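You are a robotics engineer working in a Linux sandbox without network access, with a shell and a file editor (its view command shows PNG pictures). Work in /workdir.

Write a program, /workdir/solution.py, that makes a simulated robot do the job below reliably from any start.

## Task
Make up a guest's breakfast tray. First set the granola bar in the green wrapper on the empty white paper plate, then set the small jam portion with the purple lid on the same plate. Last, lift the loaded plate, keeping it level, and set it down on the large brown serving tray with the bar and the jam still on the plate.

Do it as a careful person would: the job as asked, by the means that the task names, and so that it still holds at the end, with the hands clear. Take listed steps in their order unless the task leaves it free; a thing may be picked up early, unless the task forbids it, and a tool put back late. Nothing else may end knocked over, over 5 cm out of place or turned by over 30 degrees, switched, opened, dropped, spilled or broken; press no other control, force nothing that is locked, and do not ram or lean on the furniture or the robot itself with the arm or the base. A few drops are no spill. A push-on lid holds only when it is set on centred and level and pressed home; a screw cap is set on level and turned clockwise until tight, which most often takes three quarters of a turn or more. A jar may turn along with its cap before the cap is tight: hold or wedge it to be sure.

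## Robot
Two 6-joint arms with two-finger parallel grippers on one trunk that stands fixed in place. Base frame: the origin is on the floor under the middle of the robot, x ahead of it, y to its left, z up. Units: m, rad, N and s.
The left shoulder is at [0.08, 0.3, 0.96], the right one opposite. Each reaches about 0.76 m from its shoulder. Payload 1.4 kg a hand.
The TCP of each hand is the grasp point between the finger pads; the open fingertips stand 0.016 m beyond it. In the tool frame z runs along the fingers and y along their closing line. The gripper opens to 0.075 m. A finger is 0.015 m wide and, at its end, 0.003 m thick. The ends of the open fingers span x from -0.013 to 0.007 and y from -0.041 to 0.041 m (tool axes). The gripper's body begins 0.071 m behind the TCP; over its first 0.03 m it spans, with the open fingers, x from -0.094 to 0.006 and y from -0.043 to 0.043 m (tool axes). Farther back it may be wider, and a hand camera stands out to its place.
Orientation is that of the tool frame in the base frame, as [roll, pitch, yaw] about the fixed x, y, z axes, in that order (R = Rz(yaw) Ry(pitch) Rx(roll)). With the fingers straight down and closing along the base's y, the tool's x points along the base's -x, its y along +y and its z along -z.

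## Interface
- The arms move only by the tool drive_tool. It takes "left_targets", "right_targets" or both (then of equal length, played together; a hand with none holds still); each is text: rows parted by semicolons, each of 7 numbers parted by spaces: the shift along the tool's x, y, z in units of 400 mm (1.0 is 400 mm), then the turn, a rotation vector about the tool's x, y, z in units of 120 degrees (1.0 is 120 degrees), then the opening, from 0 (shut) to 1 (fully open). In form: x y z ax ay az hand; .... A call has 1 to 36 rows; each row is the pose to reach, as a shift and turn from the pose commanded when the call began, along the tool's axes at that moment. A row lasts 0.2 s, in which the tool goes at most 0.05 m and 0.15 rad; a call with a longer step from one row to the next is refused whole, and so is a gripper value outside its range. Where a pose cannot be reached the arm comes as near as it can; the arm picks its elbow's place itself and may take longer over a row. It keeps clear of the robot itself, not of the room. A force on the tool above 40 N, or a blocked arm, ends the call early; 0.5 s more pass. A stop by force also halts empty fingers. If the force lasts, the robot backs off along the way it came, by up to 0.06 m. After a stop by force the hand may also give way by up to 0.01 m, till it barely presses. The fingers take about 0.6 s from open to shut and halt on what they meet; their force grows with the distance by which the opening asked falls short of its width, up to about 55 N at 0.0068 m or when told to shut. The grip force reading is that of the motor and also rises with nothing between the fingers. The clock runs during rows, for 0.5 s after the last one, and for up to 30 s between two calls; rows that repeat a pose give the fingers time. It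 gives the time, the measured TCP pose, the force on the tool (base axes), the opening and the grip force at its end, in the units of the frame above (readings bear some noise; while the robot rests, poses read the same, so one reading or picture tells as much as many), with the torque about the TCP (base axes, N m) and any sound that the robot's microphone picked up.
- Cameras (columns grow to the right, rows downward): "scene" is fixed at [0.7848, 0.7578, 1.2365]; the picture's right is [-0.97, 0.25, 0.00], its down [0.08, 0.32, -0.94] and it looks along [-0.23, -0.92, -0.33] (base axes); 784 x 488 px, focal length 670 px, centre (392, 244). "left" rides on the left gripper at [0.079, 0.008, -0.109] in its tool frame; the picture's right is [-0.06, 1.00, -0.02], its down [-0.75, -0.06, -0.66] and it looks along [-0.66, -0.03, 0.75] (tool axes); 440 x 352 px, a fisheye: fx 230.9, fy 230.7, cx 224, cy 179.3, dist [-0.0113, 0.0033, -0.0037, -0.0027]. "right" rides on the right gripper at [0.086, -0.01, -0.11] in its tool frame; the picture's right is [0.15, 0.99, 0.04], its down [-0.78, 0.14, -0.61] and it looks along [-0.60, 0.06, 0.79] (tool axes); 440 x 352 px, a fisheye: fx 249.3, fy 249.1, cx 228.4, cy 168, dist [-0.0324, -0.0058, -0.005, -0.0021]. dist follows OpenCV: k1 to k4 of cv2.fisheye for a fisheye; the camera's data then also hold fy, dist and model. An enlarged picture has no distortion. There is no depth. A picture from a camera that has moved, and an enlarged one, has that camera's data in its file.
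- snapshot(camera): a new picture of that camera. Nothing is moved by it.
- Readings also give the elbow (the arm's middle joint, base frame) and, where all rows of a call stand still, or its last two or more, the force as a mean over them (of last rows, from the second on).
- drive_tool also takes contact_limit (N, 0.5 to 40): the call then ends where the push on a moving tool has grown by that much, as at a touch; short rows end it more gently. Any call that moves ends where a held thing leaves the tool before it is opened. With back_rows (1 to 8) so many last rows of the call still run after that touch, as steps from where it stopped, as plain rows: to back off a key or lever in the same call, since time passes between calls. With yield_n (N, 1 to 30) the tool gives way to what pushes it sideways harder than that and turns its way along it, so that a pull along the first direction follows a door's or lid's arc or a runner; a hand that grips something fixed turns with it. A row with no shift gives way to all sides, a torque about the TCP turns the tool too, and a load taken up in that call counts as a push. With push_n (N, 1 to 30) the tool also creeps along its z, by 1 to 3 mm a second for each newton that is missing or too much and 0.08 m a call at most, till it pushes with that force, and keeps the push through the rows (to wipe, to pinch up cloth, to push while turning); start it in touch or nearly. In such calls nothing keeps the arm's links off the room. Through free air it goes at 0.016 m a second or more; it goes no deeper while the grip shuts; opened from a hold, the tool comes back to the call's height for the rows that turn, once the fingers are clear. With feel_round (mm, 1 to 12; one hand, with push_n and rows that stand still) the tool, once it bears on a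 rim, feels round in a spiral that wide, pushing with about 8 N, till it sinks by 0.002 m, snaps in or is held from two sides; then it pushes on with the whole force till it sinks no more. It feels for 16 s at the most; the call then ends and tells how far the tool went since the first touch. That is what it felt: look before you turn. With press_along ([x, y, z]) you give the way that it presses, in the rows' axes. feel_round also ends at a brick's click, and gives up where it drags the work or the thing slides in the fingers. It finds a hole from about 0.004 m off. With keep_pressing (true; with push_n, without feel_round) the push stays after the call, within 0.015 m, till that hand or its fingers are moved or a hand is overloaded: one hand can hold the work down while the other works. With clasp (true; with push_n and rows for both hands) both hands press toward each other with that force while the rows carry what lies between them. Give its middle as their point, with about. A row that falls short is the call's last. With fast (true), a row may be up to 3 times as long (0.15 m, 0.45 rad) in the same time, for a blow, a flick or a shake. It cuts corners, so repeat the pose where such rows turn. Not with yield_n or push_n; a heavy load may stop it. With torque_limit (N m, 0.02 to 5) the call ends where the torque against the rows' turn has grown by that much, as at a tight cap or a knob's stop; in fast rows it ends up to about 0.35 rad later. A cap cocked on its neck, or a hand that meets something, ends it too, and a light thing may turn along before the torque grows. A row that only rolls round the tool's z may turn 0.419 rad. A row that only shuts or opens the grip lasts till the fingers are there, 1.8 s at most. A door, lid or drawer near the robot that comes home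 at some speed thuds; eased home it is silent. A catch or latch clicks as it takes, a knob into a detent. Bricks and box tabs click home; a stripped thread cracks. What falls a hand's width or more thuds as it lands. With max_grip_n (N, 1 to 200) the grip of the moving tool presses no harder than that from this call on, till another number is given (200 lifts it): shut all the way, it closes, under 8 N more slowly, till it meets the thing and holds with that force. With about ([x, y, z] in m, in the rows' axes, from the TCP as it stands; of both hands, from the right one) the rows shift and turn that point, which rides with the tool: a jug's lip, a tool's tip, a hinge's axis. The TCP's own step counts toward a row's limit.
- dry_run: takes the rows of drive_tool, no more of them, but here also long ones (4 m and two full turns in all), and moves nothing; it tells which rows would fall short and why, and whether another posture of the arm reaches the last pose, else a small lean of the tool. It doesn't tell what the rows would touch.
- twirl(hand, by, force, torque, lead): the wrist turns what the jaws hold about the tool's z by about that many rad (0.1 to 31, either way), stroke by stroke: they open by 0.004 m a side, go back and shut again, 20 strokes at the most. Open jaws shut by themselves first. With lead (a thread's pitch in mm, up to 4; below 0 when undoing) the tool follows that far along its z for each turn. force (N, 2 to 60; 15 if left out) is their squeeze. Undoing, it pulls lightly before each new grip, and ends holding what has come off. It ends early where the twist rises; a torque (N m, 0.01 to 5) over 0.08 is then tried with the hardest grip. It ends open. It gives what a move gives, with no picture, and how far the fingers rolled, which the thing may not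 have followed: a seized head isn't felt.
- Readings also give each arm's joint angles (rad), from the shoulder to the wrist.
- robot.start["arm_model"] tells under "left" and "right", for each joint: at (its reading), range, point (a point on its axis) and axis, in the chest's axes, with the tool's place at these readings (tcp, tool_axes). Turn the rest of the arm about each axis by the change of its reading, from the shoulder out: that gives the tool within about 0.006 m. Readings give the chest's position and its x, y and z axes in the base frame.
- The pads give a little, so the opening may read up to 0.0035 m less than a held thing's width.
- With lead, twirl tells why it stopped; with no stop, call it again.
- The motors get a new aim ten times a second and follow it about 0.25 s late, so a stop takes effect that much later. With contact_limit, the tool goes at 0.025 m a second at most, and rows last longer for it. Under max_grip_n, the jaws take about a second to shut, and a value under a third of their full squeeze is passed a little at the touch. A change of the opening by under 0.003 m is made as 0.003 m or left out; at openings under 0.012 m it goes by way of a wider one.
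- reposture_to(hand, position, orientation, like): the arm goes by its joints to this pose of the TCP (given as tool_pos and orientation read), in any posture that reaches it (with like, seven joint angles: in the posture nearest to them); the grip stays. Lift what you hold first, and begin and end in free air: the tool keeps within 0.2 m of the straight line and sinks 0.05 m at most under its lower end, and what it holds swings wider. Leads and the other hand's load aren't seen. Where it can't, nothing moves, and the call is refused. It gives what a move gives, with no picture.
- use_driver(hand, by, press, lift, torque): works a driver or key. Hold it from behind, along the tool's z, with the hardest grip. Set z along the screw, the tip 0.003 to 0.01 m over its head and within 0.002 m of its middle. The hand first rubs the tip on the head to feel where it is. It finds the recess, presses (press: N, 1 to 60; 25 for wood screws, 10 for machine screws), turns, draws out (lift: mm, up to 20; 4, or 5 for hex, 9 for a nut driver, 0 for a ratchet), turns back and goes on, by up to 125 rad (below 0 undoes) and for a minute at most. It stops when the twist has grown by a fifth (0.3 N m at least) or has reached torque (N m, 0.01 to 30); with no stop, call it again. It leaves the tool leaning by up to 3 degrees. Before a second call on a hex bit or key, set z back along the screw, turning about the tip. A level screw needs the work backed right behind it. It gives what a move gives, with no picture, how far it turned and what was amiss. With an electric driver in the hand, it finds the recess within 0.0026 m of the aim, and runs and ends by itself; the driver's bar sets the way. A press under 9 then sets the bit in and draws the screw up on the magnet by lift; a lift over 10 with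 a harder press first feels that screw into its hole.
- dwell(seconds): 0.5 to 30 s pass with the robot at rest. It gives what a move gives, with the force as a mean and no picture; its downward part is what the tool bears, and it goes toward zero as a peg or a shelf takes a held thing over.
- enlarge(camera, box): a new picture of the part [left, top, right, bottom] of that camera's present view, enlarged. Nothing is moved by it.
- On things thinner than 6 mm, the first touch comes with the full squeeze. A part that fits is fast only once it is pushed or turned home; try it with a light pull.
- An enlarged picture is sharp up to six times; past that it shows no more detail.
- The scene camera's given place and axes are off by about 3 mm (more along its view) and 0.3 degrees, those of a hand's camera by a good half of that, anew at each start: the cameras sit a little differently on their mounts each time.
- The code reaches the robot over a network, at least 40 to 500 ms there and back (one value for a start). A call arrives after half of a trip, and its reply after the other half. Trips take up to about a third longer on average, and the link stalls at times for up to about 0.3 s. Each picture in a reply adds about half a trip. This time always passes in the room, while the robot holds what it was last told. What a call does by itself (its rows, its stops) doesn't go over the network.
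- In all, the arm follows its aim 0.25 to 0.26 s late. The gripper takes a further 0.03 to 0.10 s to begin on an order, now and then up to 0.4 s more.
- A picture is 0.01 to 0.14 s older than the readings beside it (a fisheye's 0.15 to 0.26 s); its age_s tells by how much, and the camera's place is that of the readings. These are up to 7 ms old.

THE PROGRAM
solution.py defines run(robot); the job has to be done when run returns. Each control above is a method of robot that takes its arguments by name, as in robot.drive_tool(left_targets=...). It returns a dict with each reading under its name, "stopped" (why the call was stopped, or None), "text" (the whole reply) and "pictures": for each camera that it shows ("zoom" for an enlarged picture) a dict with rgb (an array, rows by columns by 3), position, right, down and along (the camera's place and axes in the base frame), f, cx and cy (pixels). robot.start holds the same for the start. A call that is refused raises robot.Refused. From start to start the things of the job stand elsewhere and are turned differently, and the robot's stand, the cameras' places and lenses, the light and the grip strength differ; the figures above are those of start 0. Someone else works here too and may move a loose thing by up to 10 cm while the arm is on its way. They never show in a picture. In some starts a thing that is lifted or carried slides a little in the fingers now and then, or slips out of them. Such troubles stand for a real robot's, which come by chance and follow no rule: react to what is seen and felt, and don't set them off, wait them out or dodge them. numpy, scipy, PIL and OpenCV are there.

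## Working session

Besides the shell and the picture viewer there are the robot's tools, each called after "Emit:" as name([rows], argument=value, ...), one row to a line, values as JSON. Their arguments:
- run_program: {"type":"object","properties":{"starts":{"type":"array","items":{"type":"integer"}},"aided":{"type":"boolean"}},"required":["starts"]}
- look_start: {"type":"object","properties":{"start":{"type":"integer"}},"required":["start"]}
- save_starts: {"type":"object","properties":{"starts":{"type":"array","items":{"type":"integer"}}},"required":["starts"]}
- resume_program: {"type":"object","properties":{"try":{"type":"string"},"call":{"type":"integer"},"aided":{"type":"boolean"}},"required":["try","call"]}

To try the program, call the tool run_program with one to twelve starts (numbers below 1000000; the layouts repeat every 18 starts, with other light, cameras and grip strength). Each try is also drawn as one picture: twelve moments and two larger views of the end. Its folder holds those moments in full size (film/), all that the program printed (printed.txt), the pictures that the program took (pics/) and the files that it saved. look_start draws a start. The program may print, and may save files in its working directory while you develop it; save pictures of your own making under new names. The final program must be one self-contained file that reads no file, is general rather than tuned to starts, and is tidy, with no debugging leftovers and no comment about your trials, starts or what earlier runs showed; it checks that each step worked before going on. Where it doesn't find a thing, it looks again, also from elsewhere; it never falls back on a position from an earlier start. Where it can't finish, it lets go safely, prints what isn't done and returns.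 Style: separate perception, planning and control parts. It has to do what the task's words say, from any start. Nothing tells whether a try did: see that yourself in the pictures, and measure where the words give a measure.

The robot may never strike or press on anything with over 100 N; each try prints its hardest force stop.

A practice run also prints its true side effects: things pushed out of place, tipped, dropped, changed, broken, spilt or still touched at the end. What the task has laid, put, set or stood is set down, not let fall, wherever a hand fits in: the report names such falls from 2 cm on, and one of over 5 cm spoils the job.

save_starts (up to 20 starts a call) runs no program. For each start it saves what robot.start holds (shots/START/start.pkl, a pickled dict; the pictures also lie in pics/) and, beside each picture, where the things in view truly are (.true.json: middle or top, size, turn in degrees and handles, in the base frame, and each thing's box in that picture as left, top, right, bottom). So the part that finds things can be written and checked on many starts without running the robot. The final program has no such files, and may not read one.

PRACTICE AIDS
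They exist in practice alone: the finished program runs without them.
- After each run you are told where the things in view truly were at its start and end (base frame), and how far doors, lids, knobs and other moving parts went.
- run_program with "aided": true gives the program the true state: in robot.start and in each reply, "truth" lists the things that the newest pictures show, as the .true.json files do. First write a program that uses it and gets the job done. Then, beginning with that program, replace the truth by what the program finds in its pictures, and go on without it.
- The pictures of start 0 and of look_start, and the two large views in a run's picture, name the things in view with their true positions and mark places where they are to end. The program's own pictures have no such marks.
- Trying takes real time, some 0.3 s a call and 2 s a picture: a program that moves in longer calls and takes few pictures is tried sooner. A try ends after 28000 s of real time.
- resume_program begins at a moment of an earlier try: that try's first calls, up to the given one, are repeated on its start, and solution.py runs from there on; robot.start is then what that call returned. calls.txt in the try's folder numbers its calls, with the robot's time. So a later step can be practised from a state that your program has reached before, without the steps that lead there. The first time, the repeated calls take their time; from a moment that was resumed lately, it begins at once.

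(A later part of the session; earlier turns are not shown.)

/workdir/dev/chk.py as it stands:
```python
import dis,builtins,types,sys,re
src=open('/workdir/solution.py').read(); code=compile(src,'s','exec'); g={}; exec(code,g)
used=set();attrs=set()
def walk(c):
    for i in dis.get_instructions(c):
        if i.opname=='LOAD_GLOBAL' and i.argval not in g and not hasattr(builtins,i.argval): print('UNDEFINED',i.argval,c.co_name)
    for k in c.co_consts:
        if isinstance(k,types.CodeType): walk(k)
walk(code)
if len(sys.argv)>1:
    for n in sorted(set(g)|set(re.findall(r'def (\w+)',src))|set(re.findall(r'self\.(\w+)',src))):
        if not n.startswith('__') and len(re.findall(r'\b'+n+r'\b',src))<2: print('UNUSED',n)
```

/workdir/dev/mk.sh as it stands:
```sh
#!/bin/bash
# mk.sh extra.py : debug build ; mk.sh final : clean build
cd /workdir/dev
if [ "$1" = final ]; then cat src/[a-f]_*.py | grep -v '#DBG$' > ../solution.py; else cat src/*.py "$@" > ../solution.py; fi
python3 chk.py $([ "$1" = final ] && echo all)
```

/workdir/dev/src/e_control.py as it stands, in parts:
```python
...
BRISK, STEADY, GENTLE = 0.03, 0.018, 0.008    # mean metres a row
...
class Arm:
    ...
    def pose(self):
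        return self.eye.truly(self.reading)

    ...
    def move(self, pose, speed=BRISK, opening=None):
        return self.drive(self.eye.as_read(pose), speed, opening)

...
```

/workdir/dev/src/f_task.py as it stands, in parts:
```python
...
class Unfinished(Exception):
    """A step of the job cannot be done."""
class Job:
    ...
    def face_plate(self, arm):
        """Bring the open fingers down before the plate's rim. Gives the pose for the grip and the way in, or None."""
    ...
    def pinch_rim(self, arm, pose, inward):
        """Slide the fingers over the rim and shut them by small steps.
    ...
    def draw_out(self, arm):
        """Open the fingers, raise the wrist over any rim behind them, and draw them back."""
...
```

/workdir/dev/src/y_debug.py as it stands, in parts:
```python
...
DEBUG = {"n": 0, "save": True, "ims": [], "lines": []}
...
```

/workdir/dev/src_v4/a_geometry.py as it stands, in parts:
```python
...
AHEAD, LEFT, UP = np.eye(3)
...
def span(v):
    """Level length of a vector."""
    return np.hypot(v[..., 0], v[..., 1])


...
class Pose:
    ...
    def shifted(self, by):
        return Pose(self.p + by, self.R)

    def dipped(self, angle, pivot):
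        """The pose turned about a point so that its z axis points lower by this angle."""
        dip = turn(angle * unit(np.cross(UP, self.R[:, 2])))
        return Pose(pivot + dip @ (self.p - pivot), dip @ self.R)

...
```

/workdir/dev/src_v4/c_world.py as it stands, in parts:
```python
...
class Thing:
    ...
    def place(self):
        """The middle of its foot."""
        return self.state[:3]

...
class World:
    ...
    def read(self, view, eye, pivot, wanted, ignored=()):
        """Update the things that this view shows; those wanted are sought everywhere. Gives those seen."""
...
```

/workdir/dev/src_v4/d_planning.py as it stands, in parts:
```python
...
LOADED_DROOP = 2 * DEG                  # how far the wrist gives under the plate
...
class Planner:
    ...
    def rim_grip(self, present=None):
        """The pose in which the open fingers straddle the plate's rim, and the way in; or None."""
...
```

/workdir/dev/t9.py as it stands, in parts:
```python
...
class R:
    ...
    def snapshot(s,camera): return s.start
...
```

Emit:
run_program(starts=[128,129,130,216,38,43,40,28,137,140,149,123], aided=true)

```text
start 128: the program ran to its end; ended at 821 s after 625 calls; force stops 0; side effects: none; picture: runs/076_start128/film.png
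truly, at the start (base frame, m): granola bar middle [0.642, 0.194, 0.868], turned 125.0 degrees; paper plate middle [0.635, -0.051, 0.869], turned 11.0 degrees; jam portion middle [0.672, 0.099, 0.867], turned -32.0 degrees; serving tray middle [0.739, -0.441, 0.869], turned -92.0 degrees
truly, at the end (base frame, m): granola bar middle [0.644, -0.065, 0.874], turned 132.0 degrees; paper plate middle [0.639, -0.084, 0.869], turned -5.0 degrees; jam portion middle [0.681, -0.047, 0.873], turned -48.0 degrees; serving tray middle [0.739, -0.441, 0.869], turned -92.0 degrees
truly, parts that move: crockery cupboard door turns from 0 (shut) to 100 (open) degrees: 0 at the start, 0 to 0 on the way, 0 at the end
Stopped: rig.
Not done, or not seen to be: the plate on the tray.

start 129: the program ran to its end; ended at 297 s after 189 calls; force stops 0; side effects: top jam tipped; bar tipped; picture: runs/076_start129/film.png
truly, at the start (base frame, m): granola bar middle [0.631, 0.41, 0.877], turned 173.0 degrees; paper plate middle [0.595, 0.055, 0.878], turned 12.0 degrees; jam portion middle [0.621, 0.313, 0.877], turned -135.0 degrees; serving tray middle [0.638, -0.36, 0.878], turned 94.0 degrees; upper cutlery drawer middle [0.72, -0.456, 0.659], slid to 0.0 (shut 0.0, open 0.42)
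truly, at the end (base frame, m): granola bar middle [0.591, 0.311, 0.877], turned -108.0 degrees; paper plate middle [0.596, 0.046, 0.878], turned -5.0 degrees; jam portion middle [0.562, 0.043, 0.897], turned -94.0 degrees; serving tray middle [0.638, -0.36, 0.878], turned 94.0 degrees
truly, parts that move: upper cutlery drawer slides from 0 (shut) to 420 (open) mm: 0 at the start, 0 to 0 on the way, 0 at the end; crockery cupboard door turns from 0 (shut) to 100 (open) degrees: 16.4 at the start, 16.4 to 16.4 on the way, 16.4 at the end
Stopped: rig.
Not done, or not seen to be: the plate on the tray.

start 130: the program ran to its end; ended at 759 s after 515 calls; force stops 0; side effects: none; picture: runs/076_start130/film.png
truly, at the start (base frame, m): granola bar middle [0.668, 0.303, 0.878], turned -13.0 degrees; paper plate middle [0.589, 0.036, 0.878], turned -13.0 degrees; jam portion middle [0.661, 0.185, 0.877], turned -47.0 degrees; serving tray middle [0.734, -0.331, 0.879], turned 79.0 degrees; upper cutlery drawer middle [0.713, -0.497, 0.66], slid to 0.0 (shut 0.0, open 0.42); crockery cupboard door middle [0.558, 0.23, 0.486], turned to 0.0 degrees (shut 0.0, open 100.0); plastic cup middle [0.834, 0.386, 0.913], turned 88.0 degrees
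truly, at the end (base frame, m): granola bar middle [0.579, 0.041, 0.883], turned 13.0 degrees; paper plate middle [0.588, 0.033, 0.878], turned 1.0 degrees; jam portion middle [0.612, 0.086, 0.884], turned -75.0 degrees; serving tray middle [0.734, -0.331, 0.879], turned 79.0 degrees; plastic cup middle [0.834, 0.386, 0.913], turned 88.0 degrees
truly, parts that move: upper cutlery drawer slides from 0 (shut) to 420 (open) mm: 0 at the start, 0 to 0 on the way, 0 at the end; crockery cupboard door turns from 0 (shut) to 100 (open) degrees: 0 at the start, 0 to 0 on the way, 0 at the end
Stopped: rig.
Not done, or not seen to be: the plate on the tray.

start 216: the program ran to its end; ended at 899 s after 513 calls; force stops 0; side effects: none; picture: runs/076_start216/film.png
truly, at the start (base frame, m): granola bar middle [0.638, 0.21, 0.872], turned -77.0 degrees; paper plate middle [0.537, 0.028, 0.873], turned -17.0 degrees; jam portion middle [0.503, 0.225, 0.871], turned -74.0 degrees; serving tray middle [0.705, -0.324, 0.873], turned -102.0 degrees; plastic cup middle [0.748, 0.445, 0.911], turned 29.0 degrees; upper cutlery drawer middle [0.679, -0.481, 0.654], slid to 0.0 (shut 0.0, open 0.42); crockery cupboard door middle [0.487, 0.238, 0.48], turned to 0.0 degrees (shut 0.0, open 100.0)
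truly, at the end (base frame, m): granola bar middle [0.499, 0.083, 0.878], turned 8.0 degrees; paper plate middle [0.485, 0.095, 0.873], turned 22.0 degrees; jam portion middle [0.525, 0.136, 0.876], turned -131.0 degrees; serving tray middle [0.705, -0.324, 0.873], turned -102.0 degrees; plastic cup middle [0.748, 0.445, 0.911], turned 29.0 degrees
truly, parts that move: upper cutlery drawer slides from 0 (shut) to 420 (open) mm: 0 at the start, 0 to 0 on the way, 0 at the end; crockery cupboard door turns from 0 (shut) to 100 (open) degrees: 0 at the start, 0 to 0 on the way, 0 at the end
Stopped: rig.
Not done, or not seen to be: the plate on the tray.

start 38: the program ran to its end; ended at 841 s after 529 calls; force stops 0; side effects: none; picture: runs/076_start38/film.png
truly, at the start (base frame, m): granola bar middle [0.642, 0.194, 0.868], turned 125.0 degrees; paper plate middle [0.635, -0.051, 0.869], turned 11.0 degrees; jam portion middle [0.672, 0.099, 0.867], turned -32.0 degrees; serving tray middle [0.739, -0.441, 0.869], turned -92.0 degrees
truly, at the end (base frame, m): granola bar middle [0.642, -0.02, 0.874], turned 173.0 degrees; paper plate middle [0.631, -0.049, 0.869], turned 25.0 degrees; jam portion middle [0.66, 0.015, 0.876], turned -100.0 degrees; serving tray middle [0.739, -0.441, 0.869], turned -92.0 degrees
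truly, parts that move: crockery cupboard door turns from 0 (shut) to 100 (open) degrees: 0 at the start, 0 to 0 on the way, 0 at the end
Stopped: rig.
Not done, or not seen to be: the plate on the tray.

start 43: the program ran to its end; ended at 569 s after 421 calls; force stops 0; side effects: top jam tipped; bar tipped; picture: runs/076_start43/film.png
truly, at the start (base frame, m): granola bar middle [0.59, 0.297, 0.867], turned 114.0 degrees; paper plate middle [0.625, 0.01, 0.868], turned 100.0 degrees; jam portion middle [0.633, 0.18, 0.866], turned -114.0 degrees; serving tray middle [0.73, -0.358, 0.868], turned 90.0 degrees; upper cutlery drawer middle [0.72, -0.507, 0.649], slid to 0.0 (shut 0.0, open 0.42)
truly, at the end (base frame, m): granola bar middle [0.601, -0.07, 0.884], turned 142.0 degrees; paper plate middle [0.638, 0.006, 0.868], turned 122.0 degrees; jam portion middle [0.569, -0.004, 0.876], turned -71.0 degrees; serving tray middle [0.73, -0.358, 0.868], turned 90.0 degrees; plastic cup middle [0.819, 0.412, 0.904], turned 28.0 degrees
truly, parts that move: upper cutlery drawer slides from 0 (shut) to 420 (open) mm: 0 at the start, 0 to 0 on the way, 0 at the end; crockery cupboard door turns from 0 (shut) to 100 (open) degrees: 14.7 at the start, 14.7 to 14.7 on the way, 14.7 at the end
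Stopped: rig.
Not done, or not seen to be: the plate on the tray.

start 40: the program ran to its end; ended at 757 s after 528 calls; force stops 0; side effects: none; picture: runs/076_start40/film.png
truly, at the start (base frame, m): granola bar middle [0.668, 0.303, 0.878], turned -13.0 degrees; paper plate middle [0.589, 0.036, 0.878], turned -13.0 degrees; jam portion middle [0.661, 0.185, 0.877], turned -47.0 degrees; serving tray middle [0.734, -0.331, 0.879], turned 79.0 degrees; upper cutlery drawer middle [0.713, -0.497, 0.66], slid to 0.0 (shut 0.0, open 0.42); crockery cupboard door middle [0.558, 0.23, 0.486], turned to 0.0 degrees (shut 0.0, open 100.0); plastic cup middle [0.834, 0.386, 0.913], turned 88.0 degrees
truly, at the end (base frame, m): granola bar middle [0.597, 0.053, 0.883], turned 37.0 degrees; paper plate middle [0.59, 0.033, 0.878], turned 22.0 degrees; jam portion middle [0.594, 0.096, 0.885], turned -52.0 degrees; serving tray middle [0.734, -0.331, 0.879], turned 79.0 degrees; plastic cup middle [0.834, 0.386, 0.913], turned 88.0 degrees
truly, parts that move: upper cutlery drawer slides from 0 (shut) to 420 (open) mm: 0 at the start, 0 to 0 on the way, 0 at the end; crockery cupboard door turns from 0 (shut) to 100 (open) degrees: 0 at the start, 0 to 0 on the way, 0 at the end
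Stopped: rig.
Not done, or not seen to be: the plate on the tray.

start 28: the program ran to its end; ended at 728 s after 509 calls; force stops 0; side effects: top jam tipped; picture: runs/076_start28/film.png
truly, at the start (base frame, m): granola bar middle [0.523, 0.32, 0.869], turned 95.0 degrees; paper plate middle [0.532, 0.009, 0.87], turned 1.0 degrees; jam portion middle [0.524, 0.189, 0.868], turned -114.0 degrees; serving tray middle [0.692, -0.327, 0.87], turned 78.0 degrees; upper cutlery drawer middle [0.671, -0.501, 0.652], slid to 0.0 (shut 0.0, open 0.42)
truly, at the end (base frame, m): granola bar middle [0.544, 0.026, 0.875], turned 29.0 degrees; paper plate middle [0.528, 0.011, 0.87], turned 32.0 degrees; jam portion middle [0.518, 0.044, 0.884], turned 76.0 degrees; serving tray middle [0.692, -0.327, 0.87], turned 78.0 degrees; plastic cup middle [0.762, 0.443, 0.906], turned 40.0 degrees
truly, parts that move: upper cutlery drawer slides from 0 (shut) to 420 (open) mm: 0 at the start, 0 to 0 on the way, 0 at the end; crockery cupboard door turns from 0 (shut) to 100 (open) degrees: 0 at the start, 0 to 0 on the way, 0 at the end
Stopped: rig.
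Not done, or not seen to be: the plate on the tray.

start 137: the program ran to its end; ended at 725 s after 510 calls; force stops 0; side effects: none; picture: runs/076_start137/film.png
truly, at the start (base frame, m): granola bar middle [0.653, 0.269, 0.883], turned 35.0 degrees; paper plate middle [0.597, -0.031, 0.883], turned 172.0 degrees; jam portion middle [0.581, 0.127, 0.881], turned -84.0 degrees; serving tray middle [0.699, -0.378, 0.884], turned -79.0 degrees; upper cutlery drawer middle [0.698, -0.538, 0.665], slid to 0.0 (shut 0.0, open 0.42); crockery cupboard door middle [0.562, 0.192, 0.49], turned to 0.0 degrees (shut 0.0, open 100.0)
truly, at the end (base frame, m): granola bar middle [0.594, -0.029, 0.888], turned 11.0 degrees; paper plate middle [0.595, -0.031, 0.883], turned -179.0 degrees; jam portion middle [0.605, 0.015, 0.887], turned -100.0 degrees; serving tray middle [0.699, -0.378, 0.884], turned -79.0 degrees; plastic cup middle [0.892, 0.356, 0.92], turned 71.0 degrees
truly, parts that move: upper cutlery drawer slides from 0 (shut) to 420 (open) mm: 0 at the start, 0 to 0 on the way, 0 at the end; crockery cupboard door turns from 0 (shut) to 100 (open) degrees: 0 at the start, 0 to 0 on the way, 0 at the end
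Stopped: rig.
Not done, or not seen to be: the plate on the tray.

start 140: the program ran to its end; ended at 771 s after 548 calls; force stops 0; side effects: none; picture: runs/076_start140/film.png
truly, at the start (base frame, m): granola bar middle [0.6, 0.286, 0.876], turned -178.0 degrees; paper plate middle [0.583, -0.004, 0.876], turned -106.0 degrees; jam portion middle [0.568, 0.206, 0.874], turned -121.0 degrees; serving tray middle [0.725, -0.353, 0.877], turned -104.0 degrees; upper cutlery drawer middle [0.671, -0.489, 0.658], slid to 0.0 (shut 0.0, open 0.42); crockery cupboard door middle [0.545, 0.243, 0.483], turned to 0.0 degrees (shut 0.0, open 100.0)
truly, at the end (base frame, m): granola bar middle [0.58, 0.034, 0.881], turned -167.0 degrees; paper plate middle [0.589, -0.004, 0.876], turned -98.0 degrees; jam portion middle [0.564, -0.005, 0.88], turned -77.0 degrees; serving tray middle [0.725, -0.353, 0.877], turned -104.0 degrees; plastic cup middle [0.833, 0.486, 0.915], turned 37.0 degrees
truly, parts that move: upper cutlery drawer slides from 0 (shut) to 420 (open) mm: 0 at the start, 0 to 0 on the way, 0 at the end; crockery cupboard door turns from 0 (shut) to 100 (open) degrees: 0 at the start, 0 to 0 on the way, 0 at the end
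Stopped: rig.
Not done, or not seen to be: the plate on the tray.

start 149: the program ran to its end; ended at 352 s after 261 calls; force stops 0; side effects: top jam tipped; bar tipped; picture: runs/076_start149/film.png
truly, at the start (base frame, m): granola bar middle [0.661, 0.325, 0.866], turned 39.0 degrees; paper plate middle [0.596, -0.014, 0.866], turned -13.0 degrees; jam portion middle [0.75, 0.144, 0.865], turned 117.0 degrees; serving tray middle [0.635, -0.419, 0.867], turned 12.0 degrees
truly, at the end (base frame, m): granola bar middle [0.614, 0.145, 0.866], turned 140.0 degrees; paper plate middle [0.602, -0.015, 0.866], turned -11.0 degrees; jam portion middle [0.626, 0.015, 0.871], turned 93.0 degrees; serving tray middle [0.635, -0.419, 0.867], turned 12.0 degrees; plastic cup middle [0.882, 0.336, 0.902], turned 52.0 degrees
truly, parts that move: crockery cupboard door turns from 0 (shut) to 100 (open) degrees: 16.6 at the start, 16.6 to 16.6 on the way, 16.6 at the end
Stopped: rig.
Not done, or not seen to be: the plate on the tray.

start 123: the program ran to its end; ended at 465 s after 327 calls; force stops 0; side effects: top jam tipped; bar tipped; picture: runs/076_start123/film.png
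truly, at the start (base frame, m): granola bar middle [0.624, 0.203, 0.878], turned -142.0 degrees; paper plate middle [0.621, 0.02, 0.878], turned 12.0 degrees; jam portion middle [0.724, 0.186, 0.876], turned 83.0 degrees; serving tray middle [0.729, -0.314, 0.879], turned -81.0 degrees; upper cutlery drawer middle [0.666, -0.495, 0.66], slid to 0.0498 (shut 0.0, open 0.42); plastic fork tray middle [0.755, -0.357, 0.636], turned -93.0 degrees
truly, at the end (base frame, m): granola bar middle [0.644, -0.009, 0.899], turned 93.0 degrees; paper plate middle [0.621, 0.037, 0.878], turned 11.0 degrees; jam portion middle [0.695, -0.005, 0.888], turned 147.0 degrees; serving tray middle [0.729, -0.314, 0.879], turned -81.0 degrees
truly, parts that move: upper cutlery drawer slides from 0 (shut) to 420 (open) mm: 49.8 at the start, 49.8 to 49.8 on the way, 49.8 at the end; crockery cupboard door turns from 0 (shut) to 100 (open) degrees: 0 at the start, 0 to 0 on the way, 0 at the end
Stopped: rig.
Not done, or not seen to be: the plate on the tray.
```

```bash
cd /workdir/dev; python3 an12.py ../runs/076_* | python3 -c "
import sys,re
for l in sys.stdin:
    a=l.split(); 
    if 'cycles' in l: print(l,end=''); continue
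    i=[k for k,x in enumerate(a) if x.startswith('hop')][0]
    o=[];last=None
    for n,x in enumerate(a[i+1:]):
        w,f=map(float,x.split('/'))
        if last is None or abs(w-last[0])>.25 or abs(f-last[1])>1.5: o.append(f'{n}:{x}');last=(w,f)
    print(*a[:i+1],*o)
"
```

```text
123 1 b20 d101 t10 al[-21, 30] hop2/2 0:2.8/8 5:2.3/6 11:2.8/8
123 2 b33 d94 t2 al[-20, 33] hop1/1 0:2.8/8 3:2.3/6
123 3 b20 d98 t1 al[-21, 32] hop2/10 0:2.1/8
123 6 b33 d96 t2 al[-16, 37] hop4/43B 0:2.5/8 2:2.3/6 3:2.1/15 4:2.3/8
123 7 b20 d99 t3 al[-15, 64] hop65/11B 0:2.1/8
123 8 b33 d100 t5 al[-53, 52] hop46/33BJ 0:2.3/8
128 3 b33 d99 t3 al[-6, 37] hop2/2 0:2.2/9 4:7.0/3 5:2.2/10 6:1.9/10
128 6 b20 d101 t12 al[-2, 40] hop4/4 0:1.9/10 4:1.9/8 5:1.9/10 6:2.2/10 9:2.6/12 10:2.6/7
128 12 b20 d100 t12 al[10, 50] hop3/4 0:1.9/9 1:3.3/5 2:3.7/7 3:4.8/5 4:4.4/5 5:4.1/4 6:3.7/3 8:4.1/5 10:3.7/3 11:3.0/8
129 0 b33 d98 t4 al[11, -37] hop1/1 0:3.1/9 1:4.7/3 2:3.1/5
129 2 b33 d99 t3 al[14, -34] hop1/1 0:2.1/9 4:6.2/4 5:2.1/11 9:2.1/9
129 3 b20 d103 t5 al[15, -34] hop246/16BJX 0:2.1/8 2:1.8/35
130 0 b33 d93 t4 al[-23, 9] hop7/1 0:3.5/8 5:3.2/6
130 4 b33 d91 t4 al[-15, 12] hop4/9J 0:2.7/8
130 7 b20 d98 t11 al[-13, 18] hop3/35J 0:2.2/8 1:3.8/5 6:3.5/5 7:3.8/5 10:3.5/5
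130 15 b20 d102 t9 al[-7, 37] hop1/1 0:1.9/8 3:2.2/9 10:2.4/11
137 0 b20 d109 t7 al[-22, 12] hop11/4 0:2.0/8
137 5 b33 d100 t3 al[-8, 21] hop1/3 0:2.0/9 1:4.5/3 2:2.2/8
137 6 b20 d107 t10 al[-7, 21] hop3/2 0:2.0/9 10:2.5/10
137 12 b20 d104 t11 al[-4, 19] hop2/2 0:2.0/8 1:3.2/6
140 0 b20 d104 t5 al[11, -38] hop5/6 0:2.7/10 8:2.5/8
140 2 b20 d109 t8 al[12, -32] hop4/5 0:2.1/10 1:4.0/4 2:2.1/9
140 3 b33 d98 t5 al[14, -30] hop10/8 0:2.1/9
140 15 b33 d102 t5 al[-1, -28] hop3/2 0:2.1/10 1:2.9/3 2:2.1/9
149 0 b33 d93 t4 al[21, -23] hop12/15 0:2.8/9
149 1 b20 d102 t7 al[21, -16] hop9/12 0:2.1/10
149 2 b33 d99 t6 al[20, -11] hop1/1 0:2.8/9 1:5.6/4 2:2.8/6
149 5 b20 d105 t7 al[13, -12] hop123/47BJX 0:2.1/10 1:2.8/6 2:5.6/0 3:1.8/8
216 1 b20 d107 t2 al[-16, 25] hop2/10 0:1.9/9
216 2 b33 d99 t2 al[-17, 29] hop2/12 0:2.2/8
216 5 b20 d109 t13 al[-15, 33] hop5/10 0:1.9/9 3:3.8/3 4:3.4/8 5:3.0/7 11:1.9/2
216 15 b20 d111 t13 al[-10, 42] hop3/7 0:1.9/10 1:3.0/8 2:4.2/4 3:3.7/9 4:3.0/4 5:1.1/7
28 3 b33 d97 t1 al[-14, 20] hop35/23J 0:2.1/8 1:2.1/29 2:1.8/28
28 5 b33 d100 t1 al[14, 39] hop26/2J 0:2.1/7 2:1.8/52 3:2.1/8
28 7 b33 d96 t1 al[3, 40] hop34/50 0:2.1/9 2:2.1/7
28 12 b20 d104 t12 al[25, -3] hop6/5 0:2.1/8 1:3.2/3 2:2.4/7 4:5.3/3 5:3.8/5 8:4.2/6 10:3.8/4
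28 14 b20 d115 t14 al[21, -3] hop8/20 0:2.1/8 1:1.8/8 7:1.4/7 9:0.3/43
38 0 b20 d106 t16 al[-19, 6] hop20/28 0:2.6/10 2:1.7/9 6:1.7/7 7:1.3/6 9:0.0/55
38 3 b33 d103 t12 al[0, 49] hop8/3 0:2.0/9 1:2.3/10 4:2.0/9 7:2.3/9 9:3.0/8 10:2.6/6
38 4 b20 d105 t14 al[6, 50] hop11/8 0:2.0/10 1:2.6/7 2:3.0/9 5:2.6/8 8:2.3/5 9:1.7/9
38 6 b20 d101 t14 al[17, 60] hop3/1 0:2.0/10 1:2.3/12 2:3.0/10 5:2.6/8 8:3.0/9 10:2.6/8
38 8 b20 d108 t14 al[19, 62] hop13/7 0:2.0/10 1:2.6/7 2:3.0/11 5:2.6/9 6:2.0/5 7:1.7/10 11:1.3/7
38 13 b33 d95 t4 al[23, 48] hop1/2 0:2.6/8 3:3.0/9 6:2.6/7
38 14 b20 d106 t14 al[22, 46] hop5/7 0:2.0/9 1:2.3/11 3:2.6/6 5:2.3/5 9:2.0/4
40 0 b33 d93 t5 al[-20, 13] hop12/9 0:2.9/7 4:2.3/5 5:2.2/10
40 1 b20 d103 t13 al[-16, 16] hop8/10 0:2.0/9 9:2.9/7 10:2.7/5
40 3 b20 d103 t13 al[-11, 16] hop8/14 0:2.0/8 2:2.3/11 6:2.0/8 11:1.6/7
40 5 b20 d99 t11 al[-4, 21] hop1/1 0:2.0/9 1:3.2/7
40 9 b20 d102 t8 al[0, 24] hop2/1 0:2.0/8 4:2.3/10
40 11 b20 d106 t12 al[1, 33] hop6/3 0:2.0/8 4:4.1/7 5:3.8/5 8:4.1/6 9:3.1/3 10:1.8/4 11:1.3/7
40 12 b33 d96 t6 al[3, 15] hop6/3 0:3.4/8 1:6.3/3 2:3.4/8 11:2.9/5
40 13 b20 d104 t13 al[2, 6] hop2/0 0:2.2/8 11:2.5/10
40 14 b33 d105 t12 al[5, 9] hop14/18 0:2.2/7 2:2.9/10 5:2.5/8 8:2.9/9 10:2.3/7
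43 0 b33 d113 t14 al[-24, 26] hop29/94B 0:3.4/9 2:2.9/16 3:3.1/7 10:2.7/5
43 6 b33 d111 t7 al[7, 52] hop33/50 0:2.0/9
43 12 b33 d111 t2 al[-20, 6] hop51/87BJ 0:2.0/9
b20 cycles 79 events 31 hops [1, 1, 2, 2, 2, 2, 2, 2, 3, 4, 5, 5, 5, 6, 6, 6, 9, 10, 10, 10, 10, 10, 11, 13, 13, 20, 28, 35, 65, 122, 245] flips ['B', 'BJX', 'J', 'BJX'] tilts [1, 2, 3, 5, 5, 7, 7, 7, 8, 8, 9, 10, 10, 11, 11, 11, 12, 12, 12, 12, 13, 13, 13, 13, 13, 14, 14, 14, 14, 14, 16] | calm d 105+-5 tilt 3.3 max 9 w 2.0
b33 cycles 81 events 25 hops [1, 1, 1, 1, 2, 2, 2, 3, 5, 7, 7, 9, 10, 12, 12, 14, 17, 25, 35, 43, 46, 49, 49, 87, 94] flips ['B', 'BJ', 'J', 'J', 'J', 'B', 'BJ'] tilts [1, 1, 1, 2, 2, 2, 2, 3, 3, 3, 4, 4, 4, 4, 4, 5, 5, 5, 5, 6, 6, 7, 12, 12, 14] | calm d 98+-4 tilt 2.2 max 7 w 2.2
```

```bash
cd /workdir/dev && python3 an12.py -a ../runs/076_* | awk '$3 ~ /^b/ {s[$1]=s[$1]" "substr($3,2)":"substr($4,2)} END{for(k in s) print k, s[k]}'; sed -n '/== plate/,$p' ../runs/076_start43/notes.txt | grep -E "LOOK|rim" | cut -c1-200
```

```text
28  20:102 33:101 20:109 33:97 20:107 33:100 20:105 33:96 20:104 33:93 20:103 33:94 20:104 33:100 20:115 33:94
38  20:106 33:95 20:102 33:103 20:105 33:96 20:101 33:96 20:108 33:99 20:104 33:99 20:104 33:95 20:106 33:94
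40  33:93 20:103 33:96 20:103 33:92 20:99 33:98 20:101 33:97 20:102 33:95 20:106 33:96 20:104 33:105 20:103
43  33:113 20:111 33:105 20:110 33:104 20:107 33:111 20:130 33:100 20:111 33:103 20:108 33:111
123  33:94 20:101 33:94 20:98 33:98 20:103 33:96 20:99 33:100
128  20:100 33:96 20:101 33:99 20:101 33:93 20:101 33:93 20:101 33:101 20:102 33:99 20:100 33:91 20:99 33:96
129  33:98 20:103 33:99 20:103
130  33:93 20:101 33:99 20:100 33:91 20:100 33:92 20:98 33:93 20:100 33:95 20:98 33:94 20:100 33:91 20:102
137  20:109 33:102 20:107 33:101 20:107 33:100 20:107 33:103 20:106 33:99 20:106 33:100 20:104 33:103 20:106 33:98
140  20:104 33:107 20:109 33:98 20:106 33:100 20:104 33:99 20:105 33:104 20:106 33:99 20:102 33:99 20:109 33:102
149  33:93 20:102 33:99 20:103 33:97 20:105
216  33:98 20:107 33:99 20:105 33:97 20:109 33:99 20:105 33:98 20:106 33:97 20:105 33:100 20:106 33:97 20:111
rim 0.2472 yaw/roll [ 13.0594 -90.    ] [0.1105 0.141  0.0166]
LOOK 10 right err [-3.0837  1.5809 -5.5864] +- [0.3963 0.376  2.1128] | plate [0.625 0.008 0.861 0.    1.001 0.    0.   ]
rim 0.2945 yaw/roll [ 13.6265 -90.    ] [0.1147 0.145  0.0172]
LOOK 11 right err [-3.343   1.4951 -5.3862] +- [0.3118 0.3307 1.7315] | plate [0.627 0.007 0.861 0.    1.    0.    0.   ]
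rim 0.2683 yaw/roll [ 13.3933 -90.    ] [0.1152 0.1431 0.0169]
```

```bash
cd /workdir/dev && python3 - <<'E'
import re,glob,numpy as np
M=[];rows=[]
for d in sorted(glob.glob('../runs/0[3-7]*')):
    try: L=open(d+'/notes.txt').read().split('\n')
    except: continue
    miss=None
    for l in L:
        m=re.match(r'[lr] t [\d.]+ true \[(.*?)\].* F \[(.*?)\]',l)
        if m: hand=np.array(m[1].split(),float);F=np.array(m[2].split(),float)
        m=re.match(r'miss \[(.*?)\]',l)
        if m: miss=np.array(m[1].split(),float);Fz=F[2]
        m=re.match(r'TRUTH \d\d(in|shut) ',l)
        if m and miss is not None:
            o={a:(np.array(eval(b)),float(c),float(t)) for a,b,c,t in re.findall(r'\| (\w+) (\[.*?\]) y(-?\d+) t(\d+)',l)}
            if 'plat' not in o: continue
            if m[1]=='in': z0=o['plat'][0][2]
            else: rows.append([*miss,Fz,1e3*np.linalg.norm((o['plat'][0]-hand)[:2]),1e3*(o['plat'][0][2]-z0),o['plat'][2]])
a=np.array(rows);np.set_printoptions(suppress=True,precision=1)
print(len(a),'miss xyz, Fz, d, lift, tilt');print(np.percentile(a,[0,5,25,50,75,95,100],axis=0))
E
```

```text
65 miss xyz, Fz, d, lift, tilt
[[ -2.4  -1.7  -3.8  -0.3  95.6   0.    0. ]
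 [ -1.2  -1.   -3.1   0.4  96.9   0.    0.2]
 [  0.3   0.3  -1.    0.9  99.2   1.    1. ]
 [  0.7   1.   -0.3   1.3 101.2   2.    1. ]
 [  1.3   1.6   0.3   1.8 103.8   3.    2. ]
 [  2.2   2.4   1.3   2.5 109.    4.    3. ]
 [  3.2   3.6   2.3   3.1 110.9   4.    3. ]]
```

```bash
cd /workdir/dev && for s in 123 128 129 130 137 140 149 216 28 38 40 43; do echo -n "$s: "; grep -E "^r t" ../runs/076_start$s/notes.txt | wc -l; done >/dev/null; sed -n '200,206p' ../runs/076_start28/calls.txt | cut -c1-150
cat > x13.py <<'E'


LOG = []
MODES = ["7N", "open"]
CYCLES = 8


def closeup(*a, **k):
    pass


def rig(self, arm):
    global RIM_BITE, PINCH_SINK
    RIM_BITE, PINCH_SINK = .031, .008
    robot = self.robot
    grip = self.face_plate(arm)
    DEBUG["save"] = False
    truth = lambda: {t["name"]: t for t in robot.snapshot(camera="scene").get("truth") or []}
    T = truth()
    plate = self.world.plate
    offset, home = plate.place[:2] - T["paper plate"]["centre"][:2], plate.place.copy()
    self.world.bar.state = self.world.jam.state = None
    r = robot.dry_run(right_targets="0 0 0 0 0 0 0")
    print(sorted(r), r["text"][:300])
    cheap = "right_gripper_width" in r
    ts = [robot.snapshot(camera="right")["t"] for _ in range(3)]
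    print("cheap", cheap, ts)
    raise Unfinished("rig")


Job.serve = rig
E
grep -n "snapshot" ../runs/076_start28/calls.txt | head -14 | cut -c1-100
cat > ../solution.py <<'E'
def run(robot):
    r = robot.dry_run(right_targets="0 0 0 0 0 0 1")
    print(sorted(r)[:30], r["text"][:100])
    print([robot.dry_run(right_targets="0 0 0 0 0 0 1").get("t") for _ in range(4)])
    r=robot.snapshot(camera="right")
    print("right_gripper_width" in r, [robot.snapshot(camera="right").get("t") for _ in range(6)])
E
```

```text
200 289.1 s drive_tool
201 290.4 s drive_tool
202 291.8 s drive_tool
203 293.1 s drive_tool
204 294.5 s drive_tool
205 295.8 s drive_tool
206 296.0 s snapshot
1:1 0.1 s snapshot
6:6 14.5 s snapshot
8:8 19.2 s snapshot
11:11 22.7 s snapshot
23:23 40.9 s snapshot
38:38 60.8 s snapshot
40:40 64.1 s snapshot
43:43 67.7 s snapshot
54:54 82.7 s snapshot
68:68 99.9 s snapshot
71:71 104.9 s snapshot
73:73 111.2 s snapshot
75:75 113.7 s snapshot
76:76 114.6 s snapshot
```

Emit:
run_program(starts=[28,43,149], aided=true)

```text
start 28: the program ran to its end; ended at 4 s after 12 calls; force stops 0; side effects: none; picture: runs/077_start28/film.png
truly, at the start (base frame, m): granola bar middle [0.523, 0.32, 0.869], turned 95.0 degrees; paper plate middle [0.532, 0.009, 0.87], turned 1.0 degrees; jam portion middle [0.524, 0.189, 0.868], turned -114.0 degrees; serving tray middle [0.692, -0.327, 0.87], turned 78.0 degrees; upper cutlery drawer middle [0.671, -0.501, 0.652], slid to 0.0 (shut 0.0, open 0.42)
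truly, at the end (base frame, m): granola bar middle [0.523, 0.32, 0.869], turned 95.0 degrees; paper plate middle [0.532, 0.009, 0.87], turned 1.0 degrees; jam portion middle [0.524, 0.189, 0.868], turned -114.0 degrees; serving tray middle [0.692, -0.327, 0.87], turned 78.0 degrees; upper cutlery drawer middle [0.671, -0.501, 0.652], slid to 0.0 (shut 0.0, open 0.42)
truly, parts that move: upper cutlery drawer slides from 0 (shut) to 420 (open) mm: 0 at the start, 0 to 0 on the way, 0 at the end
['every row is in reach', 'pictures', 'stopped', 'text', 'truth'] every row is in reach
[None, None, None, None]
False [None, None, None, None, None, None]

start 43: the program ran to its end; ended at 3 s after 12 calls; force stops 0; side effects: none; picture: runs/077_start43/film.png
truly, at the start (base frame, m): granola bar middle [0.59, 0.297, 0.867], turned 114.0 degrees; paper plate middle [0.625, 0.01, 0.868], turned 100.0 degrees; jam portion middle [0.633, 0.18, 0.866], turned -114.0 degrees; serving tray middle [0.73, -0.358, 0.868], turned 90.0 degrees; upper cutlery drawer middle [0.72, -0.507, 0.649], slid to 0.0 (shut 0.0, open 0.42)
truly, at the end (base frame, m): granola bar middle [0.59, 0.297, 0.867], turned 114.0 degrees; paper plate middle [0.625, 0.01, 0.868], turned 100.0 degrees; jam portion middle [0.633, 0.18, 0.866], turned -114.0 degrees; serving tray middle [0.73, -0.358, 0.868], turned 90.0 degrees; upper cutlery drawer middle [0.72, -0.507, 0.649], slid to 0.0 (shut 0.0, open 0.42)
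truly, parts that move: upper cutlery drawer slides from 0 (shut) to 420 (open) mm: 0 at the start, 0 to 0 on the way, 0 at the end
['every row is in reach', 'pictures', 'stopped', 'text', 'truth'] every row is in reach
[None, None, None, None]
False [None, None, None, None, None, None]

start 149: the program ran to its end; ended at 2 s after 12 calls; force stops 0; side effects: none; picture: runs/077_start149/film.png
truly, at the start (base frame, m): granola bar middle [0.661, 0.325, 0.866], turned 39.0 degrees; paper plate middle [0.596, -0.014, 0.866], turned -13.0 degrees; jam portion middle [0.75, 0.144, 0.865], turned 117.0 degrees; serving tray middle [0.635, -0.419, 0.867], turned 12.0 degrees
truly, at the end (base frame, m): granola bar middle [0.661, 0.325, 0.866], turned 39.0 degrees; paper plate middle [0.596, -0.014, 0.866], turned -13.0 degrees; jam portion middle [0.75, 0.144, 0.865], turned 117.0 degrees; serving tray middle [0.635, -0.419, 0.867], turned 12.0 degrees
['every row is in reach', 'pictures', 'stopped', 'text', 'truth'] every row is in reach
[None, None, None, None]
False [None, None, None, None, None, None]
```

```bash
cd /workdir/dev && cat > x13.py <<'E'


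LOG = []
CYCLES = 10


def closeup(*a, **k):
    pass


def rig(self, arm):
    global RIM_BITE, PINCH_SINK
    RIM_BITE, PINCH_SINK = .031, .008
    robot = self.robot
    grip = self.face_plate(arm)
    DEBUG["save"] = False
    truth = lambda c="scene": {t["name"]: t for t in robot.snapshot(camera=c).get("truth") or []}
    T = truth()
    plate = self.world.plate
    offset, home = plate.place[:2] - T["paper plate"]["centre"][:2], plate.place.copy()
    self.world.bar.state = self.world.jam.state = None
    for k in range(CYCLES):
        plate.state[:2] = np.array(T["paper plate"]["centre"])[:2] + offset
        grip = arm.plan.rim_grip(grip[0].R)
        self.pinch_rim(arm, grip[0].shifted(-.003 * UP), grip[1])
        source = arm.pose
        line = [f"cycle {k} shut {arm.width * 1e3:.1f}/{arm.squeeze:.0f}"]
        up = source.dipped(-LOADED_DROOP, source.p).shifted(.048 * UP)
        side = np.cross(UP, grip[1])
        back = (home - plate.place) * [1, 1, 0] - .006 * grip[1]
        for y, n in ((0, 12), (.05, 6), (.1, 4)):
            arm.move(up.shifted(y * side), .03)
            line.append(f"| {arm.width * 1e3:.1f}/{arm.squeeze:.0f}")
            last = None
            for j in range(n):
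                P = truth(arm.side)["paper plate"]
                now = f"d{span(np.array(P['centre']) - arm.pose.p) * 1e3:.0f}z{(P['centre'][2] - arm.pose.p[2]) * 1e3:.0f}t{P['tilt']}y{P['yaw']:.0f}"
                line.append("." if now == last else now)
                last = now
        with open("poll.txt", "a") as f:
            print(*line, file=f)
        arm.move(up.shifted(back), STEADY)
        arm.move(source.shifted(back + 0.004 * UP), GENTLE)
        arm.move(source.shifted(back - 0.002 * UP), GENTLE)
        self.draw_out(arm)
        T = truth()
    raise Unfinished("rig")


Job.serve = rig
E
./mk.sh x13.py && python3 -c "import sys; sys.path.insert(0,'..'); import solution; print('ok')"
```

```text
ok
```

Emit:
run_program(starts=[149,40,140], aided=true)

```text
start 149: the program ran to its end; ended at 503 s after 548 calls; force stops 0; side effects: none; picture: runs/078_start149/film.png
truly, at the start (base frame, m): granola bar middle [0.661, 0.325, 0.866], turned 39.0 degrees; paper plate middle [0.596, -0.014, 0.866], turned -13.0 degrees; jam portion middle [0.75, 0.144, 0.865], turned 117.0 degrees; serving tray middle [0.635, -0.419, 0.867], turned 12.0 degrees
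truly, at the end (base frame, m): granola bar middle [0.607, 0.02, 0.873], turned -8.0 degrees; paper plate middle [0.591, -0.013, 0.866], turned -1.0 degrees; jam portion middle [0.602, -0.02, 0.871], turned 97.0 degrees; serving tray middle [0.635, -0.419, 0.867], turned 12.0 degrees; plastic cup middle [0.882, 0.336, 0.902], turned 52.0 degrees
truly, parts that move: crockery cupboard door turns from 0 (shut) to 100 (open) degrees: 16.6 at the start, 16.6 to 16.6 on the way, 16.6 at the end
Stopped: rig.
Not done, or not seen to be: the plate on the tray.

start 40: the program ran to its end; ended at 490 s after 491 calls; force stops 0; side effects: top jam tipped; bar tipped; picture: runs/078_start40/film.png
truly, at the start (base frame, m): granola bar middle [0.668, 0.303, 0.878], turned -13.0 degrees; paper plate middle [0.589, 0.036, 0.878], turned -13.0 degrees; jam portion middle [0.661, 0.185, 0.877], turned -47.0 degrees; serving tray middle [0.734, -0.331, 0.879], turned 79.0 degrees; upper cutlery drawer middle [0.713, -0.497, 0.66], slid to 0.0 (shut 0.0, open 0.42); crockery cupboard door middle [0.558, 0.23, 0.486], turned to 0.0 degrees (shut 0.0, open 100.0); plastic cup middle [0.834, 0.386, 0.913], turned 88.0 degrees
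truly, at the end (base frame, m): granola bar middle [0.597, 0.045, 0.883], turned -126.0 degrees; paper plate middle [0.584, 0.034, 0.878], turned 6.0 degrees; jam portion middle [0.703, 0.17, 0.877], turned -42.0 degrees; serving tray middle [0.734, -0.331, 0.879], turned 79.0 degrees; plastic cup middle [0.834, 0.386, 0.913], turned 88.0 degrees
truly, parts that move: upper cutlery drawer slides from 0 (shut) to 420 (open) mm: 0 at the start, 0 to 0 on the way, 0 at the end; crockery cupboard door turns from 0 (shut) to 100 (open) degrees: 0 at the start, 0 to 0 on the way, 0 at the end
Stopped: rig.
Not done, or not seen to be: the plate on the tray.

start 140: the program ran to its end; ended at 458 s after 481 calls; force stops 0; side effects: top jam tipped; bar tipped; picture: runs/078_start140/film.png
truly, at the start (base frame, m): granola bar middle [0.6, 0.286, 0.876], turned -178.0 degrees; paper plate middle [0.583, -0.004, 0.876], turned -106.0 degrees; jam portion middle [0.568, 0.206, 0.874], turned -121.0 degrees; serving tray middle [0.725, -0.353, 0.877], turned -104.0 degrees; upper cutlery drawer middle [0.671, -0.489, 0.658], slid to 0.0 (shut 0.0, open 0.42); crockery cupboard door middle [0.545, 0.243, 0.483], turned to 0.0 degrees (shut 0.0, open 100.0)
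truly, at the end (base frame, m): granola bar middle [0.544, -0.02, 0.883], turned 118.0 degrees; paper plate middle [0.584, 0.003, 0.876], turned -117.0 degrees; jam portion middle [0.585, 0.003, 0.88], turned 19.0 degrees; serving tray middle [0.725, -0.353, 0.877], turned -104.0 degrees; plastic cup middle [0.833, 0.486, 0.915], turned 37.0 degrees
truly, parts that move: upper cutlery drawer slides from 0 (shut) to 420 (open) mm: 0 at the start, 0 to 0 on the way, 0 at the end; crockery cupboard door turns from 0 (shut) to 100 (open) degrees: 0 at the start, 0 to 0 on the way, 0 at the end
Stopped: rig.
Not done, or not seen to be: the plate on the tray.
```

```bash
cd /workdir/dev; for s in 149 40 140; do echo == $s; sed 's/ \././g; s/cycle //; s/shut //' ../runs/078_start$s/poll.txt; done
```

```text
== 149
0 2.8/9 | 2.8/9 d90z-10t4y-11........... | 2.8/9 d91z-11t4y-11..... | 2.8/9 d91z-13t4y-11...
1 2.4/8 | 2.4/8 d93z-12t5y-8........... | 2.4/8 d93z-11t5y-7..... | 2.4/8 d93z-13t5y-7...
2 2.1/9 | 2.1/10 d92z-11t4y-5........... | 2.1/9 d92z-11t3y-4... d91z-11t3y-4. | 2.1/10 d92z-12t3y-4...
3 2.1/9 | 2.1/10 d91z-12t3y-3........... | 2.1/10 d91z-10t2y-2..... | 2.1/9 d91z-13t2y-2...
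4 2.1/10 | 2.1/10 d91z-12t2y-1........... | 2.1/10 d91z-11t2y-1..... | 2.1/10 d91z-13t2y-1...
5 2.1/10 | 2.1/11 d91z-12t2y-1........... | 2.1/10 d91z-10t2y0..... | 2.1/10 d92z-12t1y0...
6 2.1/10 | 2.1/10 d90z-12t2y0........... | 2.1/9 d90z-10t1y1..... | 2.1/10 d91z-13t1y1...
7 2.1/9 | 2.1/9 d91z-10t1y-1........... | 2.1/10 d91z-11t1y0..... | 2.1/9 d91z-12t1y0...
8 2.1/9 | 2.1/10 d91z-18t5y-1 d88z-29t13y-2 d92z-9t2y-2 d91z-10t2y-2........ | 2.1/8 d92z-11t2y-2..... | 2.1/9 d92z-13t2y-2 d92z-14t2y-2..
9 2.1/10 | 2.1/10 d90z-12t2y-1........... | 2.1/10 d91z-11t2y-1..... | 2.1/9 d91z-13t2y-1...
== 40
0 3.6/9 | 3.6/10 d89z-3t2y-11........... | 3.6/10 d90z-1t2y-11..... | 3.6/10 d90z-2t2y-10...
1 3.4/8 | 3.6/10 d91z-4t1y-11........... | 3.6/8 d92z-3t1y-10..... | 3.6/8 d92z-5t1y-10...
2 3.4/8 | 3.6/8 d92z-5t2y-9........... | 3.6/8 d93z-4t2y-8..... | 3.6/8 d94z-5t2y-8...
3 3.4/8 | 3.2/7 d92z-6t4y-5........... | 3.1/5 d92z-4t4y-5 d92z-5t4y-5.... | 3.1/6 d93z-6t4y-5...
4 2.3/7 | 2.3/7 d92z-5t4y-1........... | 2.3/8 d93z-4t4y0..... | 2.3/10 d99z-7t7y-6...
5 2.9/8 | 2.9/8 d90z-4t3y-4........... | 2.3/50 d98z-7t2y-2. d98z-8t2y-2... | 2.7/8 d98z-7t2y-1...
6 2.2/7 | 2.2/7 d91z-4t4y0........... | 2.2/8 d97z-5t3y2..... | 2.2/7 d98z-6t3y1...
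7 2.2/8 | 2.2/8 d92z-5t2y3........... | 2.2/8 d92z-2t3y4..... | 2.2/8 d93z-2t3y4...
8 2.2/8 | 2.2/8 d91z-3t2y4.. d91z-3t1y4 d91z-4t1y4....... | 2.2/8 d92z-3t2y5..... | 2.2/8 d93z-4t2y5...
9 2.2/8 | 2.2/8 d90z-3t1y5 d90z-4t1y5.......... | 2.2/7 d91z-1t2y6..... | 2.2/8 d91z-3t2y6 d91z-4t2y6..
== 140
0 3.6/10 | 3.6/10 d96z-6t1y-107........... | 3.6/9 d96z-3t2y-106..... | 3.6/10 d97z-4t2y-106...
1 3.6/7 | 3.6/8 d99z-9t1y-106. d99z-9t1y-107......... | 3.6/8 d100z-7t1y-106..... | 3.6/8 d100z-7t1y-106...
2 2.9/10 | 2.9/10 d101z-8t2y-111 d101z-9t2y-111.......... | 2.9/10 d103z-6t2y-111..... | 2.9/10 d102z-7t2y-111...
3 2.1/9 | 2.1/8 d99z-9t3y-114........... | 2.1/8 d100z-5t3y-113..... | 2.1/9 d101z-5t3y-113...
4 2.1/10 | 2.1/10 d100z-9t2y-116........... | 2.1/9 d102z-6t2y-116..... | 2.1/10 d102z-7t2y-116...
5 6.3/8 | 2.1/10 d100z-13t2y-116........... | 2.1/9 d103z-7t2y-116..... | 2.1/9 d103z-7t2y-116...
6 2.1/10 | 2.1/10 d100z-6t2y-118........... | 2.1/10 d101z-5t3y-118..... | 2.1/10 d101z-4t3y-118...
7 2.1/9 | 2.1/10 d100z-7t1y-120........... | 2.1/10 d102z-5t3y-120..... | 1.5/47 d105z-9t2y-116 d104z-9t2y-116..
8 2.1/10 | 2.1/10 d102z-8t1y-119........ d102z-9t1y-119.. | 2.1/10 d103z-6t2y-119..... | 2.1/10 d104z-7t3y-119...
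9 2.1/10 | 2.1/10 d98z-5t2y-120........... | 1.9/26 d103z-6t3y-117..... | 1.7/26 d104z-5t3y-117...
```

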